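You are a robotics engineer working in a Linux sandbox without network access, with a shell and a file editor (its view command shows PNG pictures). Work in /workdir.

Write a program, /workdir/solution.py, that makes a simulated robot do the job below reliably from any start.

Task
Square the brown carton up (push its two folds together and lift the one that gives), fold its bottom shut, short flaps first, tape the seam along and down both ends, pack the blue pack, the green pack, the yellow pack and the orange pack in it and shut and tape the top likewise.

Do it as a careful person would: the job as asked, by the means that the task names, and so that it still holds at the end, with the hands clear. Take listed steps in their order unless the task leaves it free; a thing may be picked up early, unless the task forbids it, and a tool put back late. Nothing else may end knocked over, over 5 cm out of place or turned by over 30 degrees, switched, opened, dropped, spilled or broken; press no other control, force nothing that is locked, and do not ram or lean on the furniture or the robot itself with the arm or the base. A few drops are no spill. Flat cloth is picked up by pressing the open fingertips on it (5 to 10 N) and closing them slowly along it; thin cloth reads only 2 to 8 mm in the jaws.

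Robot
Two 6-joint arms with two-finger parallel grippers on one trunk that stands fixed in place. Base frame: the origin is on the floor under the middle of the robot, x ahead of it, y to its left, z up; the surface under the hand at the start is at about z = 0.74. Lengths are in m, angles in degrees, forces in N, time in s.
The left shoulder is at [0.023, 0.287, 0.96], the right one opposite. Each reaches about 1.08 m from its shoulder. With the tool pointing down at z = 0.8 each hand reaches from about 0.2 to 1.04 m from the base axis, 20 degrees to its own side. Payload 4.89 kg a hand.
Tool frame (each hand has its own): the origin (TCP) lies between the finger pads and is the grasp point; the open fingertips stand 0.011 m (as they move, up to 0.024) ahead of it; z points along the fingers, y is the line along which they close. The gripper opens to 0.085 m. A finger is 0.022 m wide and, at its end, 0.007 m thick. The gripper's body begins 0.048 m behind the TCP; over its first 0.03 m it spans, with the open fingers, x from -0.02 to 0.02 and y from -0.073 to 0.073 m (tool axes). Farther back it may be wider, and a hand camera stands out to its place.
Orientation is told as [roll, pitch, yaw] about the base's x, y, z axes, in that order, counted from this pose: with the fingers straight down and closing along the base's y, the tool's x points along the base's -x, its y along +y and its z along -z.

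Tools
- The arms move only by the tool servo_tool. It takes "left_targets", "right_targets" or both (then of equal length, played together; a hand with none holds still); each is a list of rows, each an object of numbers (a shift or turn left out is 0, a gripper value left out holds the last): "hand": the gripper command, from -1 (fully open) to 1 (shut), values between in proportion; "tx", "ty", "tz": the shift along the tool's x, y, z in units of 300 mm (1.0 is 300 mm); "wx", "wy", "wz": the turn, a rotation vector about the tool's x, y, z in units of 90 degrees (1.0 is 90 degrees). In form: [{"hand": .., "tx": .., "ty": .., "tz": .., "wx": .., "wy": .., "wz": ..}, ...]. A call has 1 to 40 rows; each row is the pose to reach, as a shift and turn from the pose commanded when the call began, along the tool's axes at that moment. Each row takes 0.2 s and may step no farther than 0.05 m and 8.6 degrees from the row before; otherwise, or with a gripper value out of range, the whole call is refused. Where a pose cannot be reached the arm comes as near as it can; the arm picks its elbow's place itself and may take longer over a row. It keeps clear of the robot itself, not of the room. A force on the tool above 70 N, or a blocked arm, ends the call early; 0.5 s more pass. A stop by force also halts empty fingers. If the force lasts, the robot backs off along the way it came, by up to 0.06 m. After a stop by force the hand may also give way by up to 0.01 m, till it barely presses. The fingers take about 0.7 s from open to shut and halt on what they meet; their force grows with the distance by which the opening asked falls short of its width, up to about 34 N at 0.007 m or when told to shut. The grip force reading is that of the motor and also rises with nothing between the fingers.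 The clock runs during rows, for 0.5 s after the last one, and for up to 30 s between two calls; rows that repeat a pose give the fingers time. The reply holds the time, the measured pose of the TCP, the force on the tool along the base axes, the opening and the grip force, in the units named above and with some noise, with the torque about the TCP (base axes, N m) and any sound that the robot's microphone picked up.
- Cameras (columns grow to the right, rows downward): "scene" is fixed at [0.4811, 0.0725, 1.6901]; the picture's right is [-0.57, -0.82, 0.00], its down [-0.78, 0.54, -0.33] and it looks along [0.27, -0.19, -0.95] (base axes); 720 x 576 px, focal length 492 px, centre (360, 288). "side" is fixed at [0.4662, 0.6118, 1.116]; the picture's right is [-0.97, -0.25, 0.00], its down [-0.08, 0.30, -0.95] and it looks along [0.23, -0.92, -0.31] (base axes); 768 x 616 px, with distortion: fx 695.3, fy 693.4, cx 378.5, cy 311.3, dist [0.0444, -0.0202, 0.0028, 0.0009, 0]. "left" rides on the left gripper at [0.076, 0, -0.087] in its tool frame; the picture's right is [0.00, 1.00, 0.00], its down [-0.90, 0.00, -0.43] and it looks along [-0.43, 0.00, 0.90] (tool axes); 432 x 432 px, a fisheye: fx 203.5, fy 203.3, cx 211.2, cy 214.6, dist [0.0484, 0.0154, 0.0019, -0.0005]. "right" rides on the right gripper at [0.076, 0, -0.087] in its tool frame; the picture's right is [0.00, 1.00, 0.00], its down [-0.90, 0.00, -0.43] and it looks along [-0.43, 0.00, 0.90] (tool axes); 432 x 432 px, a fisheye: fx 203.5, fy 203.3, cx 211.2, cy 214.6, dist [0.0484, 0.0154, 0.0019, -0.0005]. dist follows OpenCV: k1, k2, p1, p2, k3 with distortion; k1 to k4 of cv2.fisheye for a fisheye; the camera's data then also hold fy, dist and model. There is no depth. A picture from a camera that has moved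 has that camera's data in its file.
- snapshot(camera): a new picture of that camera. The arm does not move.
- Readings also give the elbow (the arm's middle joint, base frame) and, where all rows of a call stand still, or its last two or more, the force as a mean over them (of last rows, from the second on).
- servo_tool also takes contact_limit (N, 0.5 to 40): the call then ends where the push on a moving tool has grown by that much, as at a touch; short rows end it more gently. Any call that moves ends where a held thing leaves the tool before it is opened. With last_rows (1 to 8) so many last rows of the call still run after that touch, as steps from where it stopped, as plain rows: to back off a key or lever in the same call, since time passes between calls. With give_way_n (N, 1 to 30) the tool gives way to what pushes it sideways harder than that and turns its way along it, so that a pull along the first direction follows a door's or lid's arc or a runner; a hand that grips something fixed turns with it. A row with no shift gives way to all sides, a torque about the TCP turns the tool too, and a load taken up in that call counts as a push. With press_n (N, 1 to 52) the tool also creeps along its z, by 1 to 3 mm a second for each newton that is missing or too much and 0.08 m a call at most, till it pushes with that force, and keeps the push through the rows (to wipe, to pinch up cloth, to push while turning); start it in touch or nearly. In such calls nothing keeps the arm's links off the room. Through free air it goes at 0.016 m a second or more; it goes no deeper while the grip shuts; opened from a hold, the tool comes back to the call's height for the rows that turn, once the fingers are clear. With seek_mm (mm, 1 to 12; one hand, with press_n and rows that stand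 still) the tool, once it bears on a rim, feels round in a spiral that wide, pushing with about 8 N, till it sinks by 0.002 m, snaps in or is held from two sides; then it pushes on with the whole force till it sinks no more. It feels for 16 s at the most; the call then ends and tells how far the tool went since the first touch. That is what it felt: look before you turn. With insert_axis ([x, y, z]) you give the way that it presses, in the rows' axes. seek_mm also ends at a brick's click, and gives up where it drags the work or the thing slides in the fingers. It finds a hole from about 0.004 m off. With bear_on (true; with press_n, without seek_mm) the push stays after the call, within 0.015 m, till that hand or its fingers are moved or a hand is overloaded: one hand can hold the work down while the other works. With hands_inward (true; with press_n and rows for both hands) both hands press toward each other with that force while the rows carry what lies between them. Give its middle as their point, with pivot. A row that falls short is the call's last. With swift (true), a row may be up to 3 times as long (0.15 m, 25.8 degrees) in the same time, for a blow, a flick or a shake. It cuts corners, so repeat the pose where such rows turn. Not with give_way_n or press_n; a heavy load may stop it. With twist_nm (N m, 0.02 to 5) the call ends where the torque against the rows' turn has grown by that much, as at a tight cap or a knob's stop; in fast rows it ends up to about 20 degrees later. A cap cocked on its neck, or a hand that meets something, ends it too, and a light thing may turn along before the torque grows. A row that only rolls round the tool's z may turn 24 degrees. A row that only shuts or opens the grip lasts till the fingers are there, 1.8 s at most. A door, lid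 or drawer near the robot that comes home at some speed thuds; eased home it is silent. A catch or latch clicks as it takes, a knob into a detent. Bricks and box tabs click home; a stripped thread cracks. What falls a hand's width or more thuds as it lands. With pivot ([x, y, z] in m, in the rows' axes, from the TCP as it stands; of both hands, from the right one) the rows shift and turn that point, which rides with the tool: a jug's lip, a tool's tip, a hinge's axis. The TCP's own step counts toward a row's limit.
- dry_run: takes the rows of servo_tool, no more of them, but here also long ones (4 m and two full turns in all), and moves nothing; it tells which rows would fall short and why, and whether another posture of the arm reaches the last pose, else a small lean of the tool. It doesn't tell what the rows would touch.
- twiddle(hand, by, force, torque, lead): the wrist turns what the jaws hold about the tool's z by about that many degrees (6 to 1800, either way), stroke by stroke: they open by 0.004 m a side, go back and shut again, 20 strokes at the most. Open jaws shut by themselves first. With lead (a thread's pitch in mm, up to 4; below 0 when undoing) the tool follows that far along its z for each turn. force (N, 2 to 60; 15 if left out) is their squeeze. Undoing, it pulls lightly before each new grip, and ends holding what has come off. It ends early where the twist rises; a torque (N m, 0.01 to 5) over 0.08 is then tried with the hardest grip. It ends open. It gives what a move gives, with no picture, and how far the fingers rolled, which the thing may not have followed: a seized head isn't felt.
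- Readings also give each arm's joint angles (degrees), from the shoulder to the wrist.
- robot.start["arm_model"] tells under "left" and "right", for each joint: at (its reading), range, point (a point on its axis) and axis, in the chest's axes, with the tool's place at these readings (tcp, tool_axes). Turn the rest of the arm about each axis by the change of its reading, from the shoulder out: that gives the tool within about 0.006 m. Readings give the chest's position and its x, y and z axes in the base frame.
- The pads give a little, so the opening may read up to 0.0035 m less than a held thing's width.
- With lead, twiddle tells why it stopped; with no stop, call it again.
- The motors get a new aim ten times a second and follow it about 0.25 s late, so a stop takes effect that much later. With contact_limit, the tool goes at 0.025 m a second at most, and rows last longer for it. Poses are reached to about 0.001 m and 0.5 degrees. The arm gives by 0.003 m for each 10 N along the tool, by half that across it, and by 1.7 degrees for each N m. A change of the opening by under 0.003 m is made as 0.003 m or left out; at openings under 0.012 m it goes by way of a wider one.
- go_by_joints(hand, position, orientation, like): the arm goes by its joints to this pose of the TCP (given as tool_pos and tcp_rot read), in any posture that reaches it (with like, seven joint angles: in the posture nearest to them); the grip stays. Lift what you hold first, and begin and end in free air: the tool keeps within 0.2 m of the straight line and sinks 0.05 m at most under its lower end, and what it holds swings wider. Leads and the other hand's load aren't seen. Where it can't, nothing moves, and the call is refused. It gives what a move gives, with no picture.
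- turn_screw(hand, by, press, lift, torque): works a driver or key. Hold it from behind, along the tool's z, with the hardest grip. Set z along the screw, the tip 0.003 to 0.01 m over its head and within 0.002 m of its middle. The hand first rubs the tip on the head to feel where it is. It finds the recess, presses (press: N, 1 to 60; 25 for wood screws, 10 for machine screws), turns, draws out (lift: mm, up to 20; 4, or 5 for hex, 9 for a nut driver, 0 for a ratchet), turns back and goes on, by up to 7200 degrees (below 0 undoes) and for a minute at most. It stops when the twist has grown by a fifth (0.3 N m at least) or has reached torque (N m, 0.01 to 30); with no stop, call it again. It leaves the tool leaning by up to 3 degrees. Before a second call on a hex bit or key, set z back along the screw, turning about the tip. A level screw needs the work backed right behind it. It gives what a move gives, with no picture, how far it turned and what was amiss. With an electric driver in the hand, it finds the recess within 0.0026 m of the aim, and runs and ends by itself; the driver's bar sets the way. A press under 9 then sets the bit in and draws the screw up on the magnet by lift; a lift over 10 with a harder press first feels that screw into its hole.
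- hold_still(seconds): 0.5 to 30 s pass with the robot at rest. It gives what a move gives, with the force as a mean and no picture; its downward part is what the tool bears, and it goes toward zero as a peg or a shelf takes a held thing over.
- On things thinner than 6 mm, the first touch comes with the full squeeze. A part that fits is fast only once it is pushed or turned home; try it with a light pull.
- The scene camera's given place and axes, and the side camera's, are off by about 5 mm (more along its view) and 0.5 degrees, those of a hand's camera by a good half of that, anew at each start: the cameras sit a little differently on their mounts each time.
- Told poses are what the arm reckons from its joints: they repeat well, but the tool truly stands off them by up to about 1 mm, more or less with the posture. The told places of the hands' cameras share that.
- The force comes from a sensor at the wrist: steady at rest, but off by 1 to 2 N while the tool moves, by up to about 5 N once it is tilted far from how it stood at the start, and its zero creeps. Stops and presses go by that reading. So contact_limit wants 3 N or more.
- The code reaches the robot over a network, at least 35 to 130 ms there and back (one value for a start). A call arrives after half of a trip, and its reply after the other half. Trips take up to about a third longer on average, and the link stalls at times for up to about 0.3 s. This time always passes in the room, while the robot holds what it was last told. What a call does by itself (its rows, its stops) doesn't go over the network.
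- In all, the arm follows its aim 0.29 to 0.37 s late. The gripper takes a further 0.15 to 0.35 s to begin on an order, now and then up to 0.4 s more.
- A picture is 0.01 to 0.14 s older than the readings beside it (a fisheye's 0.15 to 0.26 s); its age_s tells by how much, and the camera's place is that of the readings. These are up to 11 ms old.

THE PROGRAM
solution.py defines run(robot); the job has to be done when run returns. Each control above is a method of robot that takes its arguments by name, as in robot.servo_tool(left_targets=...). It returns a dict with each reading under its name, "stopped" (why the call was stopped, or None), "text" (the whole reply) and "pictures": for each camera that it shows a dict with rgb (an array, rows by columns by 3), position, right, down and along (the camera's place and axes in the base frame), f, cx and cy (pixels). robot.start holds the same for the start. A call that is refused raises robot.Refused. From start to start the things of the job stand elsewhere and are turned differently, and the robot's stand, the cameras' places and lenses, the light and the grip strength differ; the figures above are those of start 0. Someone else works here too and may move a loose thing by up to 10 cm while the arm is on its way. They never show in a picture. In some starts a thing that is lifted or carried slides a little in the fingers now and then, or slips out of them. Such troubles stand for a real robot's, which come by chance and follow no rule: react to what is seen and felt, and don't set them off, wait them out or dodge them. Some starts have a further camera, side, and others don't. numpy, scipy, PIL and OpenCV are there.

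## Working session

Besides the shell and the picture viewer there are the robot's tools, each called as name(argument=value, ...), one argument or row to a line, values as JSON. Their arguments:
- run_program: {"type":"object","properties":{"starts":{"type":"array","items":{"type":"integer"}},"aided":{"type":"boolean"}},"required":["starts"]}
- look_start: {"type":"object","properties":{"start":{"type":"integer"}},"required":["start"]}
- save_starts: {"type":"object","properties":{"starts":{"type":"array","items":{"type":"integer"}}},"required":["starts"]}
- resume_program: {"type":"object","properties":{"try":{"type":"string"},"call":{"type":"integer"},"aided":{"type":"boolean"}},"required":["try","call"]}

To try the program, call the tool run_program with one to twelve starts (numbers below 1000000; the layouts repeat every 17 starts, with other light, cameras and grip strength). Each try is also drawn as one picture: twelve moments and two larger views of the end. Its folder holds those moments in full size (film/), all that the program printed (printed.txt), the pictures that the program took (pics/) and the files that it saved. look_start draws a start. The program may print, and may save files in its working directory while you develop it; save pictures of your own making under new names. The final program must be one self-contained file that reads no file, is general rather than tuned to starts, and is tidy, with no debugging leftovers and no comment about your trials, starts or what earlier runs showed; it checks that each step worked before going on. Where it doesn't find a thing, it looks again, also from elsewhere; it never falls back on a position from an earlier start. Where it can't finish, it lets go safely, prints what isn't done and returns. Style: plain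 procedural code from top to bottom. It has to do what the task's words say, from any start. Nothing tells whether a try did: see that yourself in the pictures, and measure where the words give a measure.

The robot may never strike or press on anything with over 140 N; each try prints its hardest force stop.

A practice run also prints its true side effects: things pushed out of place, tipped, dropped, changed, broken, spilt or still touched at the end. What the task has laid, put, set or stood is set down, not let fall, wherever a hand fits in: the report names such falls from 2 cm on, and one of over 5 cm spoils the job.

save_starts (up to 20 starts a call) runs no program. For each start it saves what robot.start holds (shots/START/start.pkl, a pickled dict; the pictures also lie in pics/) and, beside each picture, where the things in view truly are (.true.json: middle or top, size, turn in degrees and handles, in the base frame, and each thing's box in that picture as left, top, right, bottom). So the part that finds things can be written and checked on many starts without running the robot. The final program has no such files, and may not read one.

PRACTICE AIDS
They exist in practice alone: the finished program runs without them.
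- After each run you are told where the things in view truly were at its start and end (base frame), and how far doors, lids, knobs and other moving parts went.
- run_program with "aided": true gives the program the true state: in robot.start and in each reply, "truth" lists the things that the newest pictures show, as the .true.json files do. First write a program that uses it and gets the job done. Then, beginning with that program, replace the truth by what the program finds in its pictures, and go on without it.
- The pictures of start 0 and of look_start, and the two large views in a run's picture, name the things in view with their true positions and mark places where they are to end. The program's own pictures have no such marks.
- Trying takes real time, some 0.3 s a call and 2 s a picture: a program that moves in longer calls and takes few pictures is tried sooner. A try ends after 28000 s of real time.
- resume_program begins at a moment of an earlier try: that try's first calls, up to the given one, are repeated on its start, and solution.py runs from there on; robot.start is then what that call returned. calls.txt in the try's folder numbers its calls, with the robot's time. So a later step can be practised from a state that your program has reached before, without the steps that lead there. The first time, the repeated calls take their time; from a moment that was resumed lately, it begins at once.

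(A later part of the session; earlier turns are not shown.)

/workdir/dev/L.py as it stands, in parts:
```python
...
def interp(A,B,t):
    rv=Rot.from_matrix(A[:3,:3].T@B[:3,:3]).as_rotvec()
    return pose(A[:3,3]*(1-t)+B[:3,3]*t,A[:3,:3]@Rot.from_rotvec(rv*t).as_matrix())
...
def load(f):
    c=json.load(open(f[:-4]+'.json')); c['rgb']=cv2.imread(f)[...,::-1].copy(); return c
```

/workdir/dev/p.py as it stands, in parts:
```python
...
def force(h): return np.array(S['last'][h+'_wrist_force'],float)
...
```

View /workdir/dev/v.png

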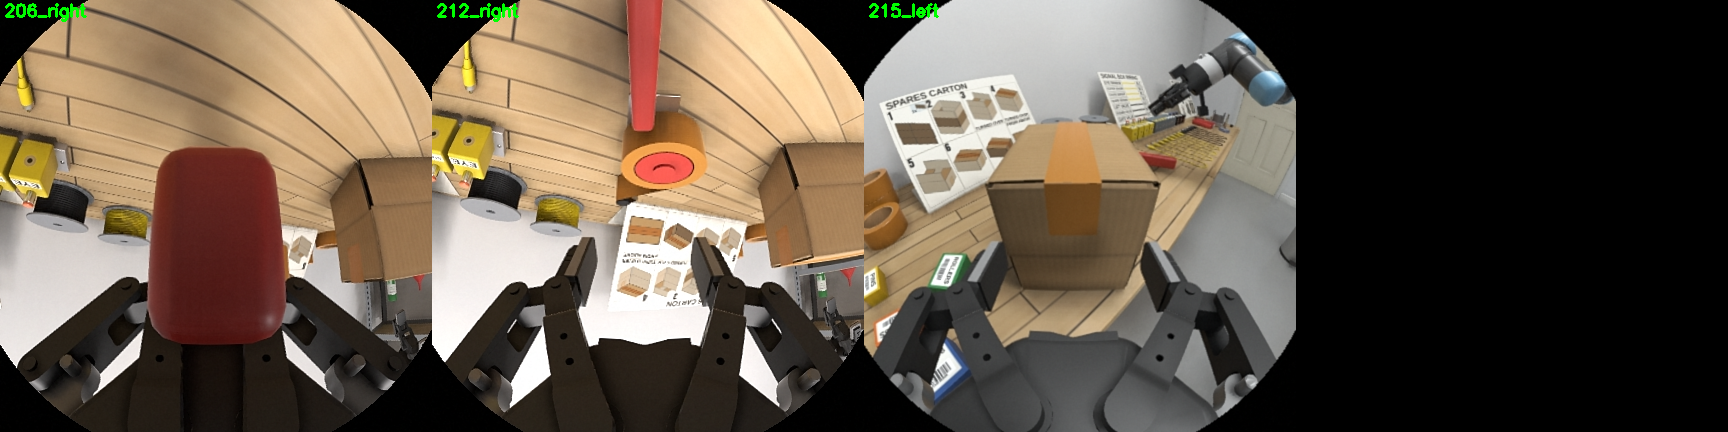

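```bash
cd /workdir; python3 - <<'E'
import pickle
s=pickle.load(open('shots/0/start.pkl','rb')); print(s['arm_model']['left']); print([k for k in s]); print({k:v for k,v in s['pictures']['left'].items() if k!='rgb'})
for i in range(17):
    t=pickle.load(open(f'shots/{i}/start.pkl','rb')); print(t['chest position'],t['arm_model']['left']['at'][:2],end='; ')
E
grep -h "STOP\|TEXT" runs/*/printed.txt | cut -c1-230 | sed 's/[0-9]\+\(\.[0-9]*\)\?/N/g' | sort | uniq -c | sort -rn | head -14
```

```text
{'at': [15.59, 14.43, 0.0, 85.17, 99.6, 89.98, 15.69], 'range': [[-170.0, 170.0], [-95.0, 112.0], [0.0, 0.0], [2.0, 164.0], [-66.0, 273.0], [-170.0, 170.0], [-175.0, 175.0]], 'point': [[0.06, 0.42, 0.0], [0.0229, 0.2871, 0.0], [0.0229, 0.2871, 0.0], [0.1601, 0.3848, 0.4116], [0.5324, 0.2809, 0.3463], [0.4983, 0.1586, 0.3463], [0.5946, 0.1317, 0.2463]], 'axis': [[0.0, 0.0, -1.0], [0.2688, 0.9632, 0.0], [0.0, 0.0, 0.0], [0.2688, 0.9632, 0.0], [-0.2688, -0.9632, 0.0], [0.9632, -0.2688, 0.0], [0.0, 0.0003, 1.0]], 'slides': [False, False, False, False, False, False, False], 'tcp': [0.5946, 0.1316, 0.1042], 'tool_axes': [[-1.0, -0.0017, 0.0], [-0.0017, 1.0, -0.0003], [0.0, -0.0003, -1.0]]}
['stopped', 'text', 'time', 'left_tool_pos', 'left_tcp_rot', 'left_wrist_force', 'left_moment', 'left_finger_gap', 'left_gripper_force', 'left_joint angles', 'left_elbow', 'right_tool_pos', 'right_tcp_rot', 'right_wrist_force', 'right_moment', 'right_finger_gap', 'right_gripper_force', 'right_joint angles', 'right_elbow', 'chest position', 'chest axes', 'pictures', 'arm_model']
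{'position': array([0.517 , 0.1303, 1.1497]), 'right': array([-8.e-04,  1.e+00, -6.e-04]), 'down': array([0.9035, 0.001 , 0.4287]), 'along': array([ 4.287e-01, -2.000e-04, -9.035e-01]), 'f': 203.5, 'cx': 211.2, 'cy': 214.6, 'fy': 203.3, 'dist': array([ 0.0484,  0.0154,  0.0019, -0.0005]), 'model': 'fisheye', 'age_s': 0.19}
[-0.0, -0.0, 0.9599] [15.59, 14.43]; [-0.0, -0.0002, 0.9598] [9.8, 23.28]; [-0.0, -0.0002, 0.9601] [-4.45, 7.8]; [0.0001, 0.0001, 0.96] [-0.29, 7.11]; [-0.0, -0.0002, 0.9601] [12.51, 6.83]; [-0.0, -0.0, 0.9598] [14.43, 6.08]; [0.0002, -0.0, 0.9602] [16.97, 9.07]; [0.0, -0.0001, 0.9597] [4.53, 9.23]; [-0.0, 0.0001, 0.9599] [13.12, 6.14]; [0.0001, 0.0001, 0.96] [5.66, 5.87]; [0.0002, -0.0001, 0.96] [20.27, 27.08]; [0.0001, 0.0, 0.9599] [17.23, 10.15]; [0.0001, 0.0, 0.96] [8.69, 21.95]; [0.0001, 0.0, 0.9599] [14.44, 7.46]; [0.0001, 0.0, 0.96] [9.23, 2.87]; [-0.0001, 0.0002, 0.9601] [13.65, 7.32]; [-0.0, 0.0, 0.9597] [8.28, 1.85];      14   TEXT ['heard: rip']
      9   TEXT ['stops so far: N, the hardest at N N']
      6   STOP short
      4   TEXT ['left hand out of reach, approached as far as the arm can: row N (row N: joint N at its end (N is at the shoulder); short by N m and N degrees)', 'stops so far: N, the hardest at N N']
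      3   STOP stopped in row N (right hand): the force on the tool changed by as much as was asked; the commanded pose now lies on the row's line, as far along as the tool got
      2   TEXT ['left hand out of reach, approached as far as the arm can: row N (row N: joint N at its end (N is at the shoulder); short by N m and N degrees)']
      2   TEXT ['heard: snap']
      2   STOP stopped in row N (right hand): the held thing left the tool; the comma
      2   STOP stopped in row N (right hand): the force on the tool passed its limit at N N (the readings are from after the stop); the commanded pose is now the measured one
      1   TEXT ['right hand out of reach, approached as far as the arm can: row N (row N: joint N at its end (N is at the shoulder); short by N m and N degrees)']
      1   TEXT ['heard: thud']
      1   TEXT ['heard: rip, rip']
      1   STOP stopped in row N (right hand): the held thing left the tool; the commanded pose is now the measured one
      1   STOP stopped in row N (right hand): the force on the tool passed its limit 
```

```bash
mkdir -p /workdir/src; cd /workdir/src; cat > 1_base.py <<'E'
"""Erects a carton, tapes its bottom, packs it and tapes its top, with two arms.

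Lengths are in metres, angles in degrees, forces in newtons. A pose is a 4 x 4 matrix in the base frame.
"""
import cv2
import numpy as np
from scipy.spatial.transform import Rotation

UP = np.array([0.0, 0.0, 1.0])
BENCH = 0.74
HANDS = ("left", "right")

# The carton. Its frame has the origin in the middle of the walls, x along the seam and z up.
BOARD = 0.0035
HALF_LENGTH, HALF_WIDTH, HALF_HEIGHT = 0.1068, 0.0768, 0.048  # to the middle of the board
SHORT_HINGE = 0.0435
FLAP = 0.076
FLAT_LENGTH, FLAT_THICKNESS = 0.36, 0.012
CENTRE_HEIGHT = {"flat": 0.0, "tube": 0.0785, "standing": 0.124, "bottom up": 0.124,
                 "on its side": 0.0785, "upright": 0.0515, "closed": 0.0515}
WORK_HEADING = -45.0  # with the seam on this diagonal, the two arms keep clear of each other

# Length, width and height of the packs, and the end of the carton in which each is stacked.
PACKS = {"blue": (0.072, 0.056, 0.034), "green": (0.066, 0.045, 0.030),
         "yellow": (0.060, 0.036, 0.026), "orange": (0.075, 0.040, 0.028)}
STACKS = {"blue": -1, "green": 1, "yellow": 1, "orange": -1}

# The tape gun. Its frame has x from the handle to the roller, y toward the roll and z up as it lies.
GUN_HEIGHT = 0.029
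HUB, HUB_RADIUS, ROLL_RADIUS = np.array([0.041, 0.010, 0.0]), 0.036, 0.0525
ROLLER, ROLLER_RADIUS = np.array([0.142, -0.051, 0.0]), 0.0115
HANDLE_END, HANDLE_LENGTH, HANDLE_WIDTH = np.array([-0.1535, -0.016, 0.0]), 0.1275, 0.022
GUN_GRIP, GUN_LEAN = np.array([-0.062, -0.016, 0.0]), 45.0  # at this lean the handle's end rests on the gripper

# The hands.
OPEN, SHUT = 0.085, 0.0
FINGER_WIDTH, FINGER_THICKNESS = 0.022, 0.007
HAND_CAMERA = np.array([0.076, 0.0, -0.087])
JOINTS = [0, 1, 3, 4, 5, 6]
PARKED = {"left": [0.40, 0.45, 1.10], "right": [0.40, -0.50, 1.10]}

link = {"robot": None, "reply": None, "aim": {}, "heard": ""}


class Trouble(Exception):
    """A step has not worked."""


# ---------------------------------------------------------------- geometry

def unit(v):
    v = np.asarray(v, float)
    return v / np.linalg.norm(v)


def toward(heading):
    return np.array([np.cos(np.radians(heading)), np.sin(np.radians(heading)), 0.0])


def blend(first, second, angle):
    """The direction that leans from first toward second by the angle."""
    return first * np.cos(np.radians(angle)) + second * np.sin(np.radians(angle))


def turn(axis, angle):
    return Rotation.from_rotvec(unit(axis) * np.radians(angle)).as_matrix()


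def pose(position, rotation):
    result = np.eye(4)
    result[:3, :3], result[:3, 3] = rotation, position
    return result


def level_pose(x, y, heading, height=0.0):
    return pose([x, y, BENCH + height], turn(UP, heading))


def heading_of(frame):
    return np.degrees(np.arctan2(frame[1, 0], frame[0, 0]))


def place(frame, points):
    """Points of the frame, in the base frame."""
    return np.asarray(points, float) @ frame[:3, :3].T + frame[:3, 3]


def shifted(frame, by):
    return pose(frame[:3, 3] + by, frame[:3, :3])


def gap_between(first, second):
    """Distance and angle from one pose to another."""
    angle = Rotation.from_matrix(first[:3, :3].T @ second[:3, :3]).magnitude()
    return np.linalg.norm(first[:3, 3] - second[:3, 3]), np.degrees(angle)


def between(first, second, share):
    swing = Rotation.from_matrix(first[:3, :3].T @ second[:3, :3]).as_rotvec()
    return pose(first[:3, 3] * (1 - share) + second[:3, 3] * share,
                first[:3, :3] @ Rotation.from_rotvec(swing * share).as_matrix())


def tool_axes(fingers, camera_side):
    z = unit(fingers)
    x = unit(camera_side - z * np.dot(camera_side, z))
    return np.column_stack([x, np.cross(z, x), z])


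def tool_with(tool_point, at, axes):
    """The tool pose with these axes that has one of its own points at a given place."""
    return pose(at - axes @ np.asarray(tool_point, float), axes)


def fingertips(opening):
    """How far the fingertips stand ahead of the TCP."""
    return np.sqrt(0.055 ** 2 - (opening / 2 - 0.007) ** 2) - 0.031


def touching(point, normal, axes, opening, finger=0):
    """The tool pose that has one fingertip (finger = +1 or -1 along y) or both (0) on a plane."""
    half = FINGER_THICKNESS / 2 if finger else opening / 2 + FINGER_THICKNESS
    clear = FINGER_WIDTH / 2 * abs(normal @ axes[:, 0]) + half * abs(normal @ axes[:, 1])
    tip = [0, finger * (opening + FINGER_THICKNESS) / 2, fingertips(opening)]
    return tool_with(tip, point + normal * clear, axes)


# ---------------------------------------------------------------- arms

def reading(hand, name):
    return np.asarray(link["reply"][f"{hand}_{name}"], float)


def tool_pose(hand):
    rotation = Rotation.from_euler("xyz", reading(hand, "tcp_rot"), degrees=True).as_matrix()
    return pose(reading(hand, "tool_pos"), rotation @ np.diag([-1.0, 1.0, -1.0]))


def arm_chain(hand, angles):
    """The tool pose at these joint angles, with each joint's axis and a point on it."""
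    start = link["robot"].start
    model = start["arm_model"][hand]
    frame = pose(start["chest position"], np.transpose(start["chest axes"]))
    axes, points = [], []
    for joint, angle in zip(JOINTS, angles):
        axis, point = unit(model["axis"][joint]), np.array(model["point"][joint])
        axes.append(frame[:3, :3] @ axis)
        points.append(place(frame, point))
        rotation = turn(axis, angle - model["at"][joint])
        frame = frame @ pose(point - rotation @ point, rotation)
    tool = pose(model["tcp"], tool_axes(model["tool_axes"][2], model["tool_axes"][0]))
    return frame @ tool, np.array(axes), np.array(points)


def shoulder(hand):
    start = link["robot"].start
    return np.add(start["chest position"], start["arm_model"][hand]["point"][0])


def posture(hand, target):
    """Joint angles for a tool pose, elbow up, or None where the arm would be at or near a limit."""
    offset = target[:3, 3] - shoulder(hand)
    angles = np.array([-np.degrees(np.arctan2(offset[1], offset[0])), 25.0, 85.0, 110.0, 90.0, 0.0])
    for _ in range(40):
        tool, axes, points = arm_chain(hand, angles)
        z = tool[:3, 2]
        error = np.r_[target[:3, 3] - tool[:3, 3], 0.3 * np.cross(z, target[:3, 2])]
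        if np.linalg.norm(error) < 3e-4:
            break
        slope = np.hstack([np.cross(axes, tool[:3, 3] - points), 0.3 * (axes - np.outer(axes @ z, z))])[:5]
        step = np.degrees(np.linalg.solve(slope @ slope.T + 1e-5 * np.eye(5), slope @ error))
        angles[:5] += step * min(1.0, 15 / abs(step).max())
        angles[2] = max(angles[2], 5.0)
    else:
        return None
    angles[5] = np.degrees(np.arctan2(np.cross(tool[:3, 0], target[:3, 0]) @ axes[5], tool[:3, 0] @ target[:3, 0]))
    low, high = np.array(link["robot"].start["arm_model"][hand]["range"])[JOINTS].T
    return angles if np.all((angles > low + [4, 4, 14, 4, 4, 4]) & (angles < high - 4)) else None


def reaches(hand, *targets):
    return all(posture(hand, target) is not None for target in targets)


def call(control, **arguments):
    link["reply"] = getattr(link["robot"], control)(**arguments)
    link["heard"] += " ".join(line for line in link["reply"]["text"].splitlines() if line.startswith("heard"))
    return link["reply"]


def servo_row(start, target):
    step = np.linalg.inv(start) @ target
    values = np.r_[step[:3, 3] / 0.3, Rotation.from_matrix(step[:3, :3]).as_rotvec() / (np.pi / 2)]
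    return dict(zip(("tx", "ty", "tz", "wx", "wy", "wz"), values.tolist()))


def subdivide(paths, step, swing):
    """Splits the legs of the hands' paths into rows of at most this length and angle."""
    rows = {hand: [] for hand in paths}
    here = {hand: link["aim"][hand] for hand in paths}
    for leg in range(max(len(path) for path in paths.values())):
        there = {hand: path[min(leg, len(path) - 1)] for hand, path in paths.items()}
        longest = np.max([gap_between(here[hand], there[hand]) for hand in paths], axis=0)
        count = max(1, int(np.ceil(max(longest[0] / step, longest[1] / swing) - 1e-6)))
        for hand in paths:
            rows[hand] += [between(here[hand], there[hand], (k + 1) / count) for k in range(count)]
        here = there
    return rows


def move(step=0.04, swing=7.5, touch=None, **paths):
    """Moves each named hand through a pose or a list of poses. With touch (N), tells whether one ended the move."""
    paths = {hand: path if isinstance(path, list) else [path] for hand, path in paths.items()}
    options = {"contact_limit": touch} if touch else {}
    for _ in range(12):
        rows = subdivide(paths, step, swing)
        targets = {f"{hand}_targets": [servo_row(link["aim"][hand], row) for row in rows[hand][:40]] for hand in rows}
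        reply = call("servo_tool", **targets, **options)
        why = reply["stopped"] or ("a pose is out of reach" if "out of reach" in reply["text"] else "")
        for hand in rows:
            link["aim"][hand] = tool_pose(hand) if why else rows[hand][:40][-1]
        done = 40
        if "as much as was asked" in why:
            return True
        if "left the tool" in why:
            misses = np.sum([[gap_between(row, link["aim"][hand]) @ np.array([1, 0.003]) for row in rows[hand][:40]]
                             for hand in rows], axis=0)
            done = int(np.argmin(misses))
        elif why:
            raise Trouble(why)
        paths = {hand: rows[hand][done:] for hand in rows if rows[hand][done:]}
        if not paths:
            return False
    raise Trouble("a move is stopped again and again")


def grip(**openings):
    call("servo_tool", **{f"{hand}_targets": [{"hand": float(np.clip(1 - 2 * opening / OPEN, -1, 1))}] * 2
                          for hand, opening in openings.items()})


def raised(hand, target, height):
    """The pose lifted to this height, and drawn toward the shoulder as far as the arm needs."""
    target = shifted(target, UP * max(0.0, height - target[2, 3]))
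    inward = unit((shoulder(hand) - target[:3, 3]) * [1, 1, 0])
    for distance in np.arange(0, 0.3, 0.015):
        if reaches(hand, shifted(target, inward * distance)):
            return shifted(target, inward * distance)
    return target


def travel(**targets):
    """Moves through free air by the joints, so that the wrist rolls the way round that its range allows."""
    starts, ends = {}, {}
    for hand, target in targets.items():
        link["aim"][hand] = tool_pose(hand)
        starts[hand], ends[hand] = reading(hand, "joint angles")[JOINTS], posture(hand, target)
        if ends[hand] is None:
            raise Trouble("a pose is out of reach")
    legs = 1 + int(max(abs(ends[hand] - starts[hand]).max() for hand in targets) / 7)
    move(step=0.048, swing=8.4, **{
        hand: [arm_chain(hand, starts[hand] + (ends[hand] - starts[hand]) * k / legs)[0] for k in range(1, legs)]
        + [target] for hand, target in targets.items()})


def come_down(height, **targets):
    """Travels at this height to above the targets, and goes down to them."""
    travel(**{hand: raised(hand, target, height) for hand, target in targets.items()})
    move(step=0.03, **targets)


def rise(height, *hands):
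    move(step=0.03, **{hand: [shifted(link["aim"][hand], UP * 0.01), raised(hand, link["aim"][hand], height)]
                       for hand in hands})


def park(*hands):
    targets = {hand: pose(PARKED[hand], tool_axes(-UP, toward(180))) for hand in hands}
    targets = {hand: target for hand, target in targets.items() if gap_between(tool_pose(hand), target)[0] > 0.01}
    if targets:
        travel(**targets)


def bear(hand, force, deepest=0.015):
    """Steps down until the hand presses with this force."""
    depth = 0.0
    for _ in range(9):
        missing = force - reading(hand, "wrist_force")[2]
        if abs(missing) < 1.5:
            return
        step = np.clip(missing * 0.0004, -0.004, min(0.003, deepest - depth))
        depth += step
        move(**{hand: shifted(link["aim"][hand], -UP * step)})
    if reading(hand, "wrist_force")[2] < force / 2:
        raise Trouble(f"the {hand} hand finds nothing to press on")


E
```

```text
(no output)
```

```bash
cd /workdir/src; python3 - <<'E'
s=open('1_base.py').read()
s=s.replace('''link = {"robot": None, "reply": None, "aim": {}, "heard": ""}''','''# Balls (x, y, z, radius in the tool frame) that cover the camera, the knuckles, the plug and the wrist.
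HAND_BALLS = np.array([[0.074, 0, -0.09, 0.025], [0, 0.048, -0.055, 0.022], [0, -0.048, -0.055, 0.022],
                       [-0.04, 0, -0.11, 0.022], [0, 0, -0.17, 0.045]])

link = {"robot": None, "reply": None, "aim": {}, "idle": {}, "heard": ""}
world = {"edge": None, "carton": None, "state": "flat", "gun": None, "packs": {}, "packed": {}}''')
s=s.replace('''def tool_axes(fingers''','''def clearance(block, half_sizes, balls):
    """The smallest gap between a block and some balls (x, y, z, radius)."""
    balls = np.reshape(balls, (-1, 4))
    beyond = abs(place(np.linalg.inv(block), balls[:, :3])) - half_sizes
    return (np.linalg.norm(np.maximum(beyond, 0), axis=1) - balls[:, 3]).min(initial=1.0)


def tool_axes(fingers''')
i=s.index('def bear(')
s=s[:i]+'''def tare(*hands):
    for hand in hands:
        link["idle"][hand] = reading(hand, "wrist_force")


def push_on(hand, direction):
    """How hard the hand is pushed in this direction, since it was tared."""
    return (reading(hand, "wrist_force") - link["idle"][hand]) @ direction


def bear(hand, force, normal=UP, give=0.0004, deepest=0.016):
    """Steps against a surface until the hand presses on it with this force; returns how far it went."""
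    depth = 0.0
    for _ in range(10):
        missing = force - push_on(hand, normal)
        if abs(missing) < 0.12 * force or (missing > 0 and depth >= deepest):
            break
        step = np.clip(missing * give, -0.004, 0.004)
        depth += step
        move(**{hand: shifted(link["aim"][hand], -normal * step)})
    if push_on(hand, normal) < force / 2:
        raise Trouble(f"the {hand} hand finds nothing to press on")
    return depth


'''
open('1_base.py','w').write(s)
E
cat > 4_carton.py <<'E'
# ---------------------------------------------------------------- room on the bench

def pack_balls(but=None):
    return [[*frame[:3, 3], np.hypot(*size[:2]) / 2] for name, (frame, size) in world["packs"].items() if name != but]


def gun_balls():
    parts = [(HUB, ROLL_RADIUS), (ROLLER, 0.02), (HANDLE_END, 0.015), (GUN_GRIP + [-0.03, 0, 0], 0.02)]
    return [[*place(world["gun"], point), radius] for point, radius in parts]


def opening_place(flat):
    """Where the flat carton can be slid to, with room for a hand at each fold."""
    balls = pack_balls() + gun_balls()
    half = np.array([FLAT_LENGTH / 2, HALF_HEIGHT + FLAP, 0.1])
    x = np.clip(world["edge"] + 0.11, 0.68, 0.78)

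    def merit(goal):
        way = min(clearance(between(flat, goal, share), half, balls) for share in (0.2, 0.4, 0.6, 0.8, 1.0))
        folds = clearance(goal, np.array([FLAT_LENGTH / 2 + 0.035, 0.04, 0.1]), balls)
        return (min(way, 0.015) + min(folds, 0.03) - 0.1 * abs(goal[0, 3] - x) - 0.03 * abs(goal[1, 3] + 0.17)
                - 0.0004 * abs(heading_of(goal) + 90))

    return max((level_pose(x + ahead, y, heading) for ahead in (-0.03, 0, 0.03) for y in np.arange(-0.5, 0.0, 0.01)
                for heading in (-100, -90, -80, -70)), key=merit)


def standing_place(state, heading):
    """Where the carton is set down: as near the robot's middle as the packs leave room for it and the hands."""
    x = np.clip(world["edge"] + 0.135, 0.71, 0.81)
    half = np.array([0.17, 0.125, 0.2]) if state == "on its side" else np.array([0.125, 0.105, 0.2])

    def merit(goal):
        return (min(clearance(goal, half, pack_balls()), 0.02) + min(clearance(goal, half, gun_balls()), 0.05)
                - 0.1 * abs(goal[1, 3] + 0.1))

    return max((level_pose(x, y, heading, CENTRE_HEIGHT[state]) for y in np.arange(-0.45, 0.0, 0.005)), key=merit)


# ---------------------------------------------------------------- squaring the carton up

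def slide_flat(flat, goal):
    """Slides and turns the flat carton on the bench, under a fingertip of each hand."""
    spots = {"left": [-0.13, -0.015, FLAT_THICKNESS], "right": [0.09, -0.015, FLAT_THICKNESS]}
    leans = {"left": toward(-35) * 0.7, "right": toward(10) * 0.4}

    def fingers_on(frame, above):
        return {hand: touching(place(frame, spots[hand]) + UP * above, UP,
                               tool_axes(leans[hand] - UP, -leans[hand]), SHUT) for hand in HANDS}

    grip(left=SHUT, right=SHUT)
    come_down(0.92, **fingers_on(flat, 0.012))
    tare(*HANDS)
    move(step=0.004, **fingers_on(flat, 0.0))
    depths = {hand: bear(hand, 6) for hand in HANDS}
    way = [fingers_on(between(flat, goal, share), 0.0) for share in np.linspace(0, 1, 9)[1:]]
    move(step=0.01, **{hand: [shifted(step[hand], -UP * depths[hand]) for step in way] for hand in HANDS})
    rise(0.92, *HANDS)


def push_folds(flat):
    """Pushes the two folds together, lifts the right one, and bends it past square against its spring."""
    u, v = flat[:3, 0], flat[:3, 1]
    hinge, wall, opening = np.array([0.03, 0.003]), 0.149, 0.05

    def drift(angle):
        return u * 0.06 * np.clip((angle - 50) / 35, 0, 1)

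    def left(beyond, angle=0.0, height=0.001):
        axes = tool_axes(blend(blend(-UP, v, 20), u, np.clip((angle - 50) * 0.6, 0, 20)), -u)
        height += FINGER_WIDTH / 2 * abs(axes[2, 0]) + FINGER_THICKNESS * abs(axes[2, 1])
        return touching(place(flat, [-FLAT_LENGTH / 2 - beyond, 0, height]) + drift(angle), -u, axes, SHUT)

    def right(along, height, angle=0.0):
        axes = tool_axes(blend(-UP, u, np.clip((angle - 10) * 0.55, 0, 45)), u)
        pad = [-FINGER_WIDTH / 2, 0, fingertips(opening) - 0.008]
        return tool_with(pad, place(flat, [along, 0, height]) + drift(angle), axes)

    def on_arc(angle, press):
        fold = hinge + wall * toward(angle)[:2]
        share = np.clip((angle - 70) / 15, 0, 1)
        outward = unit(unit(fold + [FLAT_LENGTH / 2, -hinge[1]]) * (1 - share) + np.array([0.2, 1]) * share)
        return right(*(fold - outward * press), angle)

    grip(left=SHUT, right=opening)
    come_down(0.92, left=left(0.012, height=0.03), right=right(FLAT_LENGTH / 2 + 0.012, 0.04))
    tare(*HANDS)
    move(step=0.008, left=left(0.012), right=right(FLAT_LENGTH / 2 + 0.012, 0.009))
    if max(push_on(hand, UP) for hand in HANDS) > 12:
        raise Trouble("a finger has come down on the carton")
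    move(step=0.003, left=left(-0.005), right=right(FLAT_LENGTH / 2 - 0.014, 0.009))
    if push_on("right", u) < 8:
        raise Trouble("the folds are not between the fingers")
    angles = (10, 20, 35, 50, 60, 70, 80, 86)
    move(step=0.01, left=[left(-0.003, angle) for angle in angles],
         right=[on_arc(angle, 0.011 if angle < 30 else 0.004 if angle < 60 else 0) for angle in angles])
    move(left=[shifted(link["aim"]["left"], UP * up - u * back) for up, back in ((0.05, 0.04), (0.22, 0.22))])
    move(step=0.01, right=[on_arc(angle, 0.003) for angle in (100, 115, 126, 135)]
         + [on_arc(angle, -0.003) for angle in (126, 115, 100, 90)])
    move(step=0.02, right=shifted(link["aim"]["right"], UP * 0.03))
    rise(1.02, "right")
    return shifted(flat, drift(90) - u * 0.07 + UP * CENTRE_HEIGHT["tube"])


def square_up():
    for _ in range(3):
        flat = see_carton("flat")
        goal = opening_place(flat)
        distance, angle = gap_between(flat, goal)
        if distance < 0.02 and angle < 7:
            break
        slide_flat(flat, goal)
        world["carton"] = goal
    else:
        flat = see_carton("flat")
    world["carton"] = push_folds(flat)
    see_carton("tube", "flat")
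    if world["state"] != "tube":
        raise Trouble("the carton has fallen flat again")


# ---------------------------------------------------------------- turning the carton over

def squeezing(box, pitch, beyond):
    """Both hands at the carton's end walls, pitched about the seam; at pitch 0 they point down."""
    poses = {}
    for hand, side in zip(HANDS, (-1, 1)):
        outward = side * box[:3, 0]
        axes = tool_axes(blend(blend(-UP, -box[:3, 1], pitch), -outward, 30), outward)
        wall = box[:3, 3] + outward * (HALF_LENGTH + BOARD / 2 + beyond)
        poses[hand] = tool_with([-FINGER_WIDTH / 2, 0, fingertips(0.06)], wall, axes)
    return poses


def carrying(box, goal, pitch, roll):
    """The paths of the two hands that carry the squeezed carton to the goal, rolling it away from the robot."""
    start = squeezing(box, pitch, -0.004)
    low, high = box[2, 3] - BENCH, goal[2, 3] - BENCH
    paths = {hand: [] for hand in HANDS}
    for share in np.linspace(0, 1, 13):
        frame = between(box, goal, share)
        frame[2, 3] = BENCH + 0.012 + blend(low, high, roll * share)
        motion = frame @ pose([0, 0, 0], turn([1, 0, 0], -roll * share)) @ np.linalg.inv(box)
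        for hand in HANDS:
            paths[hand].append(motion @ start[hand])
    return paths


def carry(box, goal, pitch, roll):
    """Squeezes the end walls, which also squares the carton, and moves it to the goal."""
    grip(left=0.06, right=0.06)
    travel(**{hand: raised(hand, target, box[2, 3] + 0.19) for hand, target in squeezing(box, pitch, 0.045).items()})
    move(step=0.025, **squeezing(box, pitch, 0.022))
    tare(*HANDS)
    move(step=0.005, **squeezing(box, pitch, -0.004))
    if push_on("right", box[:3, 0]) - push_on("left", box[:3, 0]) < 8:
        raise Trouble("the carton is not between the hands")
    move(step=0.02, **carrying(box, goal, pitch, roll))
    move(step=0.005, **{hand: [squeezing(goal, pitch + roll, beyond)[hand] for beyond in (-0.004, 0.022)]
                        for hand in HANDS})
    move(**{hand: raised(hand, target, goal[2, 3] + 0.19)
            for hand, target in squeezing(goal, pitch + roll, 0.04).items()})
    world["carton"] = goal


def roll_over(before, after):
    """Rolls the carton a quarter turn about its seam."""
    box = see_carton(before, after)
    if world["state"] == after:
        return
    headings = (-90, -75, -60) if after == "on its side" else (WORK_HEADING, -60, -75, -90)
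    for pitch, heading in [(pitch, heading) for heading in headings for pitch in (-75, -85)]:
        goal = standing_place(after, heading)
        paths = carrying(box, goal, pitch, 90)
        if all(reaches(hand, *paths[hand][::4]) for hand in HANDS):
            break
    else:
        carry(box, standing_place(before, -90), -45, 0)
        raise Trouble("the carton stood out of reach")
    carry(box, goal, pitch, 90)
    see_carton(after, before)
    if world["state"] != after:
        raise Trouble("the carton has not rolled over")


def set_for_work(state):
    """Brings the carton to the place and heading at which it is folded and taped."""
    for _ in range(3):
        box, goal = see_carton(state), standing_place(state, WORK_HEADING)
        distance, angle = gap_between(box, goal)
        if distance < 0.025 and angle < 7:
            return box
        carry(box, goal, -45, 0)
    raise Trouble("the carton does not stay in its place")


# ---------------------------------------------------------------- folding

def on_flap(hinge, inward, angle, out, axes, opening, finger=0):
    """The tool pose that has a fingertip on the outer face of a flap, this far out from its hinge."""
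    normal = blend(-inward, UP, angle)
    return touching(hinge + out * blend(UP, inward, angle) + normal * BOARD / 2, normal, axes, opening, finger)


def fold_short_flaps(box):
    """Folds both short flaps at once; the open right hand is left holding the two down."""
    along, across = box[:3, 0], box[:3, 1]
    upright = tool_axes(-UP, -across)
    leaning = tool_axes(along * 0.8 - UP, -along)

    def far(angle):
        hinge = place(box, [HALF_LENGTH, -0.03, SHORT_HINGE])
        return on_flap(hinge, -along, angle, 0.06, upright, OPEN, np.sign(upright[:, 1] @ along))

    def near(angle):
        hinge = place(box, [-HALF_LENGTH, -0.03, SHORT_HINGE])
        return on_flap(hinge, along, angle, np.interp(angle, [10, 80], [0.058, 0.028]), leaning, SHUT)

    grip(left=SHUT, right=OPEN)
    come_down(box[2, 3] + 0.19, left=near(-20), right=far(-20))
    tare(*HANDS)
    move(step=0.008, left=[near(angle) for angle in (0, 15, 30, 50, 70, 90, 97)],
         right=[far(angle) for angle in (0, 15, 30, 42, 52, 62, 75, 85, 96)])
    if not 1.5 < push_on("right", UP) < 30:
        raise Trouble("the short flaps are not down")
    move(left=[shifted(near(97), UP * up - along * back) for up, back in ((0.03, 0.03), (0.12, 0.05))])


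def fold_long_flap(hand, box, side, axes):
    """Folds one long flap with the shut fingers, pushing through the carton's middle, and bears on it."""
    inward = -side * box[:3, 1]

    def at(angle):
        hinge = place(box, [0, side * HALF_WIDTH, HALF_HEIGHT])
        return on_flap(hinge, inward, angle, np.interp(angle, [0, 90], [0.064, 0.053]), axes, SHUT)

    move(**{hand: [shifted(at(-20), UP * 0.05), at(-20)]})
    tare(hand)
    if move(step=0.008, touch=25, **{hand: [at(angle) for angle in (0, 15, 30, 45, 60, 75, 90)]}):
        raise Trouble("a long flap jams")
    bear(hand, 13)


def fold_flaps(box):
    """Folds the short flaps, then the long ones; the left hand is left holding both long ones down."""
    along, across = box[:3, 0], box[:3, 1]
    fold_short_flaps(box)
    fold_long_flap("left", box, 1, tool_axes(along * 0.6 - across * 0.4 - UP, -along))
    box = shifted(box, -across * 0.006)
    move(step=0.02, right=[shifted(link["aim"]["right"], by) for by in (UP * 0.02, UP * 0.1 - across * 0.02)])
    grip(right=SHUT)
    fold_long_flap("right", box, -1, tool_axes(across * 0.45 - along * 0.15 - UP, -across))

    opening, axes = 0.05, tool_axes(along * 0.7 - UP, -along)

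    def astride(angle):
        out = np.interp(angle, [30, 90], [0.06, HALF_WIDTH - (opening + FINGER_THICKNESS) / 2])
        hinge = place(box, [-0.085, HALF_WIDTH, HALF_HEIGHT])
        return on_flap(hinge, -across, angle, out, axes, opening, np.sign(axes[:, 1] @ across))

    move(step=0.015, left=[shifted(link["aim"]["left"], UP * up + across * out)
                           for up, out in ((0.02, 0.005), (0.045, 0.03))])
    grip(left=opening)
    move(left=astride(20))
    tare("left")
    move(step=0.008, left=[astride(angle) for angle in (45, 60, 75, 90)])
    bear("left", 10)
    rise(box[2, 3] + 0.19, "right")
    bear("left", 18)
    tips = place(tool_pose("left"), [0, 0, fingertips(opening)])
    if abs(tips[2] - box[2, 3] - HALF_HEIGHT - 0.008) > 0.012:
        raise Trouble("the long flaps are not flat")
    world["carton"] = box


E
cat > 5_tape.py <<'E'
# ---------------------------------------------------------------- taping

def gun_hold():
    """The pose of the tool in the gun's frame, as the handle is taken."""
    fingers = blend(-UP, toward(0), GUN_LEAN)
    return tool_with([0, 0, 0.004], GUN_GRIP, tool_axes(fingers, toward(180)))


def holds_gun():
    return abs(reading("right", "finger_gap") - HANDLE_WIDTH) < 0.007


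def take_gun():
    """Picks the gun up by its handle; returns where it lay."""
    grip(right=0.065)
    for _ in range(5):
        gun = see_gun()
        grasp = gun @ gun_hold()
        if gap_between(link["aim"]["right"], shifted(grasp, UP * 0.1))[0] > 0.03:
            come_down(1.0, right=shifted(grasp, UP * 0.1))
            continue
        move(step=0.02, right=shifted(grasp, UP * 0.045))
        if not move(step=0.005, touch=8, right=grasp):
            grip(right=SHUT)
            move(step=0.01, right=shifted(grasp, UP * 0.03))
            if holds_gun():
                rise(0.97, "right")
            if holds_gun():
                return gun
            grip(right=0.065)
        move(step=0.02, right=shifted(grasp, UP * 0.1))
    raise Trouble("the tape gun cannot be picked up")


def put_gun_back(home):
    travel(right=raised("right", home @ gun_hold(), 1.0))
    rest = home @ see_gun_hold()
    move(step=0.025, right=shifted(rest, UP * 0.025))
    move(step=0.004, touch=3, right=shifted(rest, -UP * 0.008))
    grip(right=0.06)
    rise(0.9, "right")
    world["gun"] = home


def gun_at(box, along, height, lean):
    """The gun with its roller at this place over the seam, its handle leaning the way it travels."""
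    x, z = blend(-UP, box[:3, 0], lean), -box[:3, 1]
    return tool_with(ROLLER, place(box, [along, 0, height]), np.column_stack([x, np.cross(z, x), z]))


def lay_strip(box):
    """Rolls the tape up the far end wall, along the seam and down the near end wall, and cuts it."""
    along, across = box[:3, 0], box[:3, 1]

    def roll(*stations, step=0.005):
        move(step=step, swing=3, right=[gun_at(box, *station) @ hold for station in stations])
        if not holds_gun():
            raise Trouble("the tape gun has slipped out of the fingers")

    travel(right=gun_at(box, 0.16, 0.1, 0) @ gun_hold())
    hold = see_gun_hold()
    roll((0.14, 0.0, 0), step=0.02)
    hold = see_gun_hold()
    roll((0.135, -0.005, 0))
    tare("right")
    link["heard"] = ""
    roll((0.114, -0.005, 0))
    box = shifted(box, -along * (bear("right", 6, along, give=0.0015) - 0.006))
    roll((0.108, 0.024, 0), (0.110, 0.04, 10), (0.112, 0.052, 20), (0.112, 0.058, 20), (0.108, 0.0605, 20),
         (0.102, 0.060, 20), (0.09, 0.058, 20), (0.075, 0.057, 20))
    roll((0.05, 0.057, 25), (0.02, 0.057, 25), step=0.008)
    if "rip" not in link["heard"]:
        raise Trouble("no tape comes off the roll")

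    beside = touching(place(box, [-0.05, 0.058, HALF_HEIGHT + BOARD / 2]), UP,
                      tool_axes(along * 0.5 - across * 0.6 - UP, -along), SHUT)
    move(step=0.008, left=shifted(link["aim"]["left"], UP * 0.04 - along * 0.02))
    grip(left=SHUT)
    move(left=[shifted(beside, UP * 0.04), shifted(beside, UP * 0.012)])
    tare("left")
    move(step=0.004, left=beside)
    bear("left", 14)

    roll((-0.02, 0.056, 30), (-0.06, 0.056, 40), (-0.1, 0.056, 50), step=0.008)
    roll((-0.112, 0.058, 58), (-0.121, 0.056, 58), (-0.123, 0.048, 58), (-0.121, 0.04, 58), (-0.114, 0.035, 58),
         (-0.114, -0.006, 58), step=0.004)
    link["heard"] = ""
    for lean in (50, 45, 41, 37, 33):
        roll((-0.114, -0.006, lean))
        if "snap" in link["heard"]:
            break
    roll((-0.15, 0.0, lean))
    move(step=0.02, right=gun_at(box, -0.15, 0.1, 45) @ hold)


def shut_and_tape(before, after):
    fold_flaps(set_for_work(before))
    box = see_carton(after)
    home = take_gun()
    lay_strip(box)
    rise(box[2, 3] + 0.16, "left")
    park("left")
    put_gun_back(home)
    check_tape(see_carton(after))


E
cat > 6_packs.py <<'E'
# ---------------------------------------------------------------- packing

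def pack_hold(size, side, lean):
    """The pose of the tool in a pack's frame: across its width, the camera to one end and the wrist leaning there."""
    camera_side = side * toward(0)
    return pose([0, 0, 0.028 - size[2] / 2], tool_axes(blend(-UP, -camera_side, lean), camera_side))


def hand_clearance(name, grasp):
    """The smallest gap between a hand at this pose and the carton, the other packs and the bench."""
    balls = np.column_stack([place(grasp, HAND_BALLS[:, :3]), HAND_BALLS[:, 3]])
    blocks = [(frame, np.array(size) / 2) for other, (frame, size) in world["packs"].items() if other != name]
    blocks += [(world["carton"], np.array([0.112, 0.082, 0.125])), (level_pose(0, 0, 0), np.array([9, 9, 0]))]
    return min(clearance(block, half, balls) for block, half in blocks)


def place_in_carton(name, size, side):
    """The frame of a pack on its stack, turned so that the hand's camera is toward the carton's middle."""
    end = STACKS[name]
    under = sum(height for other, height in world["packed"].items() if STACKS[other] == end)
    height = BOARD * 2 - CENTRE_HEIGHT["upright"] + under + size[2] / 2
    return world["carton"] @ pose([end * 0.048, 0, height], turn(UP, 90 + 90 * end * side))


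def workable(hand, name, grasp):
    return hand_clearance(name, grasp) > 0.004 and reaches(hand, grasp, shifted(grasp, UP * 0.1))


def direct_way(name, frame, size):
    """The hand and the side of a hold with which the pack goes straight into the carton, if any does."""
    ways = []
    for hand, side in [(hand, side) for hand in HANDS for side in (1, -1)]:
        hold = pack_hold(size, side, 12)
        inside = place_in_carton(name, size, side) @ hold
        if workable(hand, name, frame @ hold) and reaches(hand, inside, shifted(inside, UP * 0.2)):
            ways.append((min(hand_clearance(name, frame @ hold), 0.02), posture(hand, frame @ hold)[2], hand, side))
    return max(ways)[2:] if ways else None


def relay_way(name, frame, size):
    """A hand, a hold and a free place on the bench from which the pack can go on into the carton."""
    spots = [level_pose(world["edge"] + ahead, y, 0, size[2] / 2)
             for ahead in (0.06, 0.11, 0.16, 0.21) for y in np.arange(-0.45, 0.15, 0.04)]
    spots = [spot for spot in spots
             if clearance(spot, np.zeros(3), pack_balls(but=name) + gun_balls()) > 0.075
             and clearance(world["carton"], np.array([0.112, 0.082, 0.125]), [*spot[:3, 3], 0]) > 0.08]
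    spots.sort(key=lambda spot: gap_between(spot, frame)[0] + 2 * np.linalg.norm(spot[:3, 3] - shoulder("right")))
    for hand, side, lean in [(hand, side, lean) for lean in (12, -10, 25, -25, -40, -55, -65)
                             for hand in HANDS for side in (1, -1)]:
        hold = pack_hold(size, side, lean)
        if not workable(hand, name, frame @ hold):
            continue
        for goal in [spot @ pose([0, 0, 0], turn(UP, heading_of(frame) + swing))
                     for spot in spots for swing in (0, 30, -30, 60, -60, 90, -90)]:
            if workable(hand, name, goal @ hold) and direct_way(name, goal, size):
                return hand, side, lean, goal
    raise Trouble(f"the {name} pack is out of reach")


def holds_pack(hand, size):
    return abs(reading(hand, "finger_gap") - size[1]) < 0.008


def take_pack(name):
    """Picks a pack up. Returns the hand, its hold and, if it cannot go straight in, a place to relay it to."""
    frame, size = see_pack(name)
    for _ in range(4):
        way = direct_way(name, frame, size)
        hand, side, lean, relay = (*way, 12, None) if way else relay_way(name, frame, size)
        hold = pack_hold(size, side, lean)
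        park(*[other for other in HANDS if other != hand])
        grip(**{hand: size[1] + 0.02})
        come_down(1.0, **{hand: shifted(frame @ hold, UP * 0.09)})
        seen, size = see_pack(name, hand)
        moved, frame = gap_between(frame, seen), seen
        if moved[0] < 0.025 and moved[1] < 12:
            break
        rise(1.0, hand)
    move(step=0.02, **{hand: shifted(frame @ hold, UP * 0.04)})
    if move(step=0.005, touch=6, **{hand: frame @ hold}):
        raise Trouble(f"the fingers have come down on the {name} pack")
    grip(**{hand: SHUT})
    if not holds_pack(hand, size):
        raise Trouble(f"the {name} pack is not between the fingers")
    move(step=0.015, **{hand: shifted(frame @ hold, UP * 0.05)})
    rise(0.99, hand)
    return hand, side, hold, relay


def set_down(name, hand, goal, hold):
    """Lowers the held pack onto what lies under the goal, and lets go of it."""
    size = world["packs"][name][1]
    travel(**{hand: raised(hand, goal @ hold, 0.99)})
    if holds_pack(hand, size):
        hold = see_pack_hold(name, hand, hold)
        move(step=0.02, **{hand: [shifted(goal @ hold, UP * above) for above in (0.19, 0.1, 0.025)]})
    if not holds_pack(hand, size):
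        raise Trouble(f"the {name} pack has slipped out of the fingers")
    move(step=0.004, touch=3, **{hand: shifted(goal @ hold, -UP * 0.015)})
    grip(**{hand: size[1] + 0.012})
    move(step=0.02, **{hand: shifted(link["aim"][hand], UP * 0.19)})


def pack_one(name):
    for _ in range(3):
        if lies_in_carton(name):
            del world["packs"][name]
            return
        hand, side, hold, relay = take_pack(name)
        size = world["packs"][name][1]
        goal = place_in_carton(name, size, side) if relay is None else relay
        set_down(name, hand, goal, hold)
        world["packs"][name] = goal, size
    raise Trouble(f"the {name} pack is not in the carton")


E
cat > 7_run.py <<'E'
# ---------------------------------------------------------------- the job

def hands_away():
    for hand in HANDS:
        link["aim"][hand] = tool_pose(hand)
        rise(1.06, hand)
    park(*HANDS)


def run(robot):
    link.update(robot=robot, reply=robot.start)
    steps = [("survey the bench", survey),
             ("square the carton up", square_up),
             ("stand it bottom up", roll_over, "tube", "standing"),
             ("shut and tape its bottom", shut_and_tape, "standing", "bottom up"),
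             ("lay it on its side", roll_over, "bottom up", "on its side"),
             ("stand it upright", roll_over, "on its side", "upright"),
             ("set it ready for packing", set_for_work, "upright"),
             *[(f"pack the {name} pack", pack_one, name) for name in PACKS],
             ("shut and tape its top", shut_and_tape, "upright", "closed")]
    hands_away()
    for number, (title, step, *arguments) in enumerate(steps):
        step(*arguments)
    hands_away()
E
```

```text
(no output)
```

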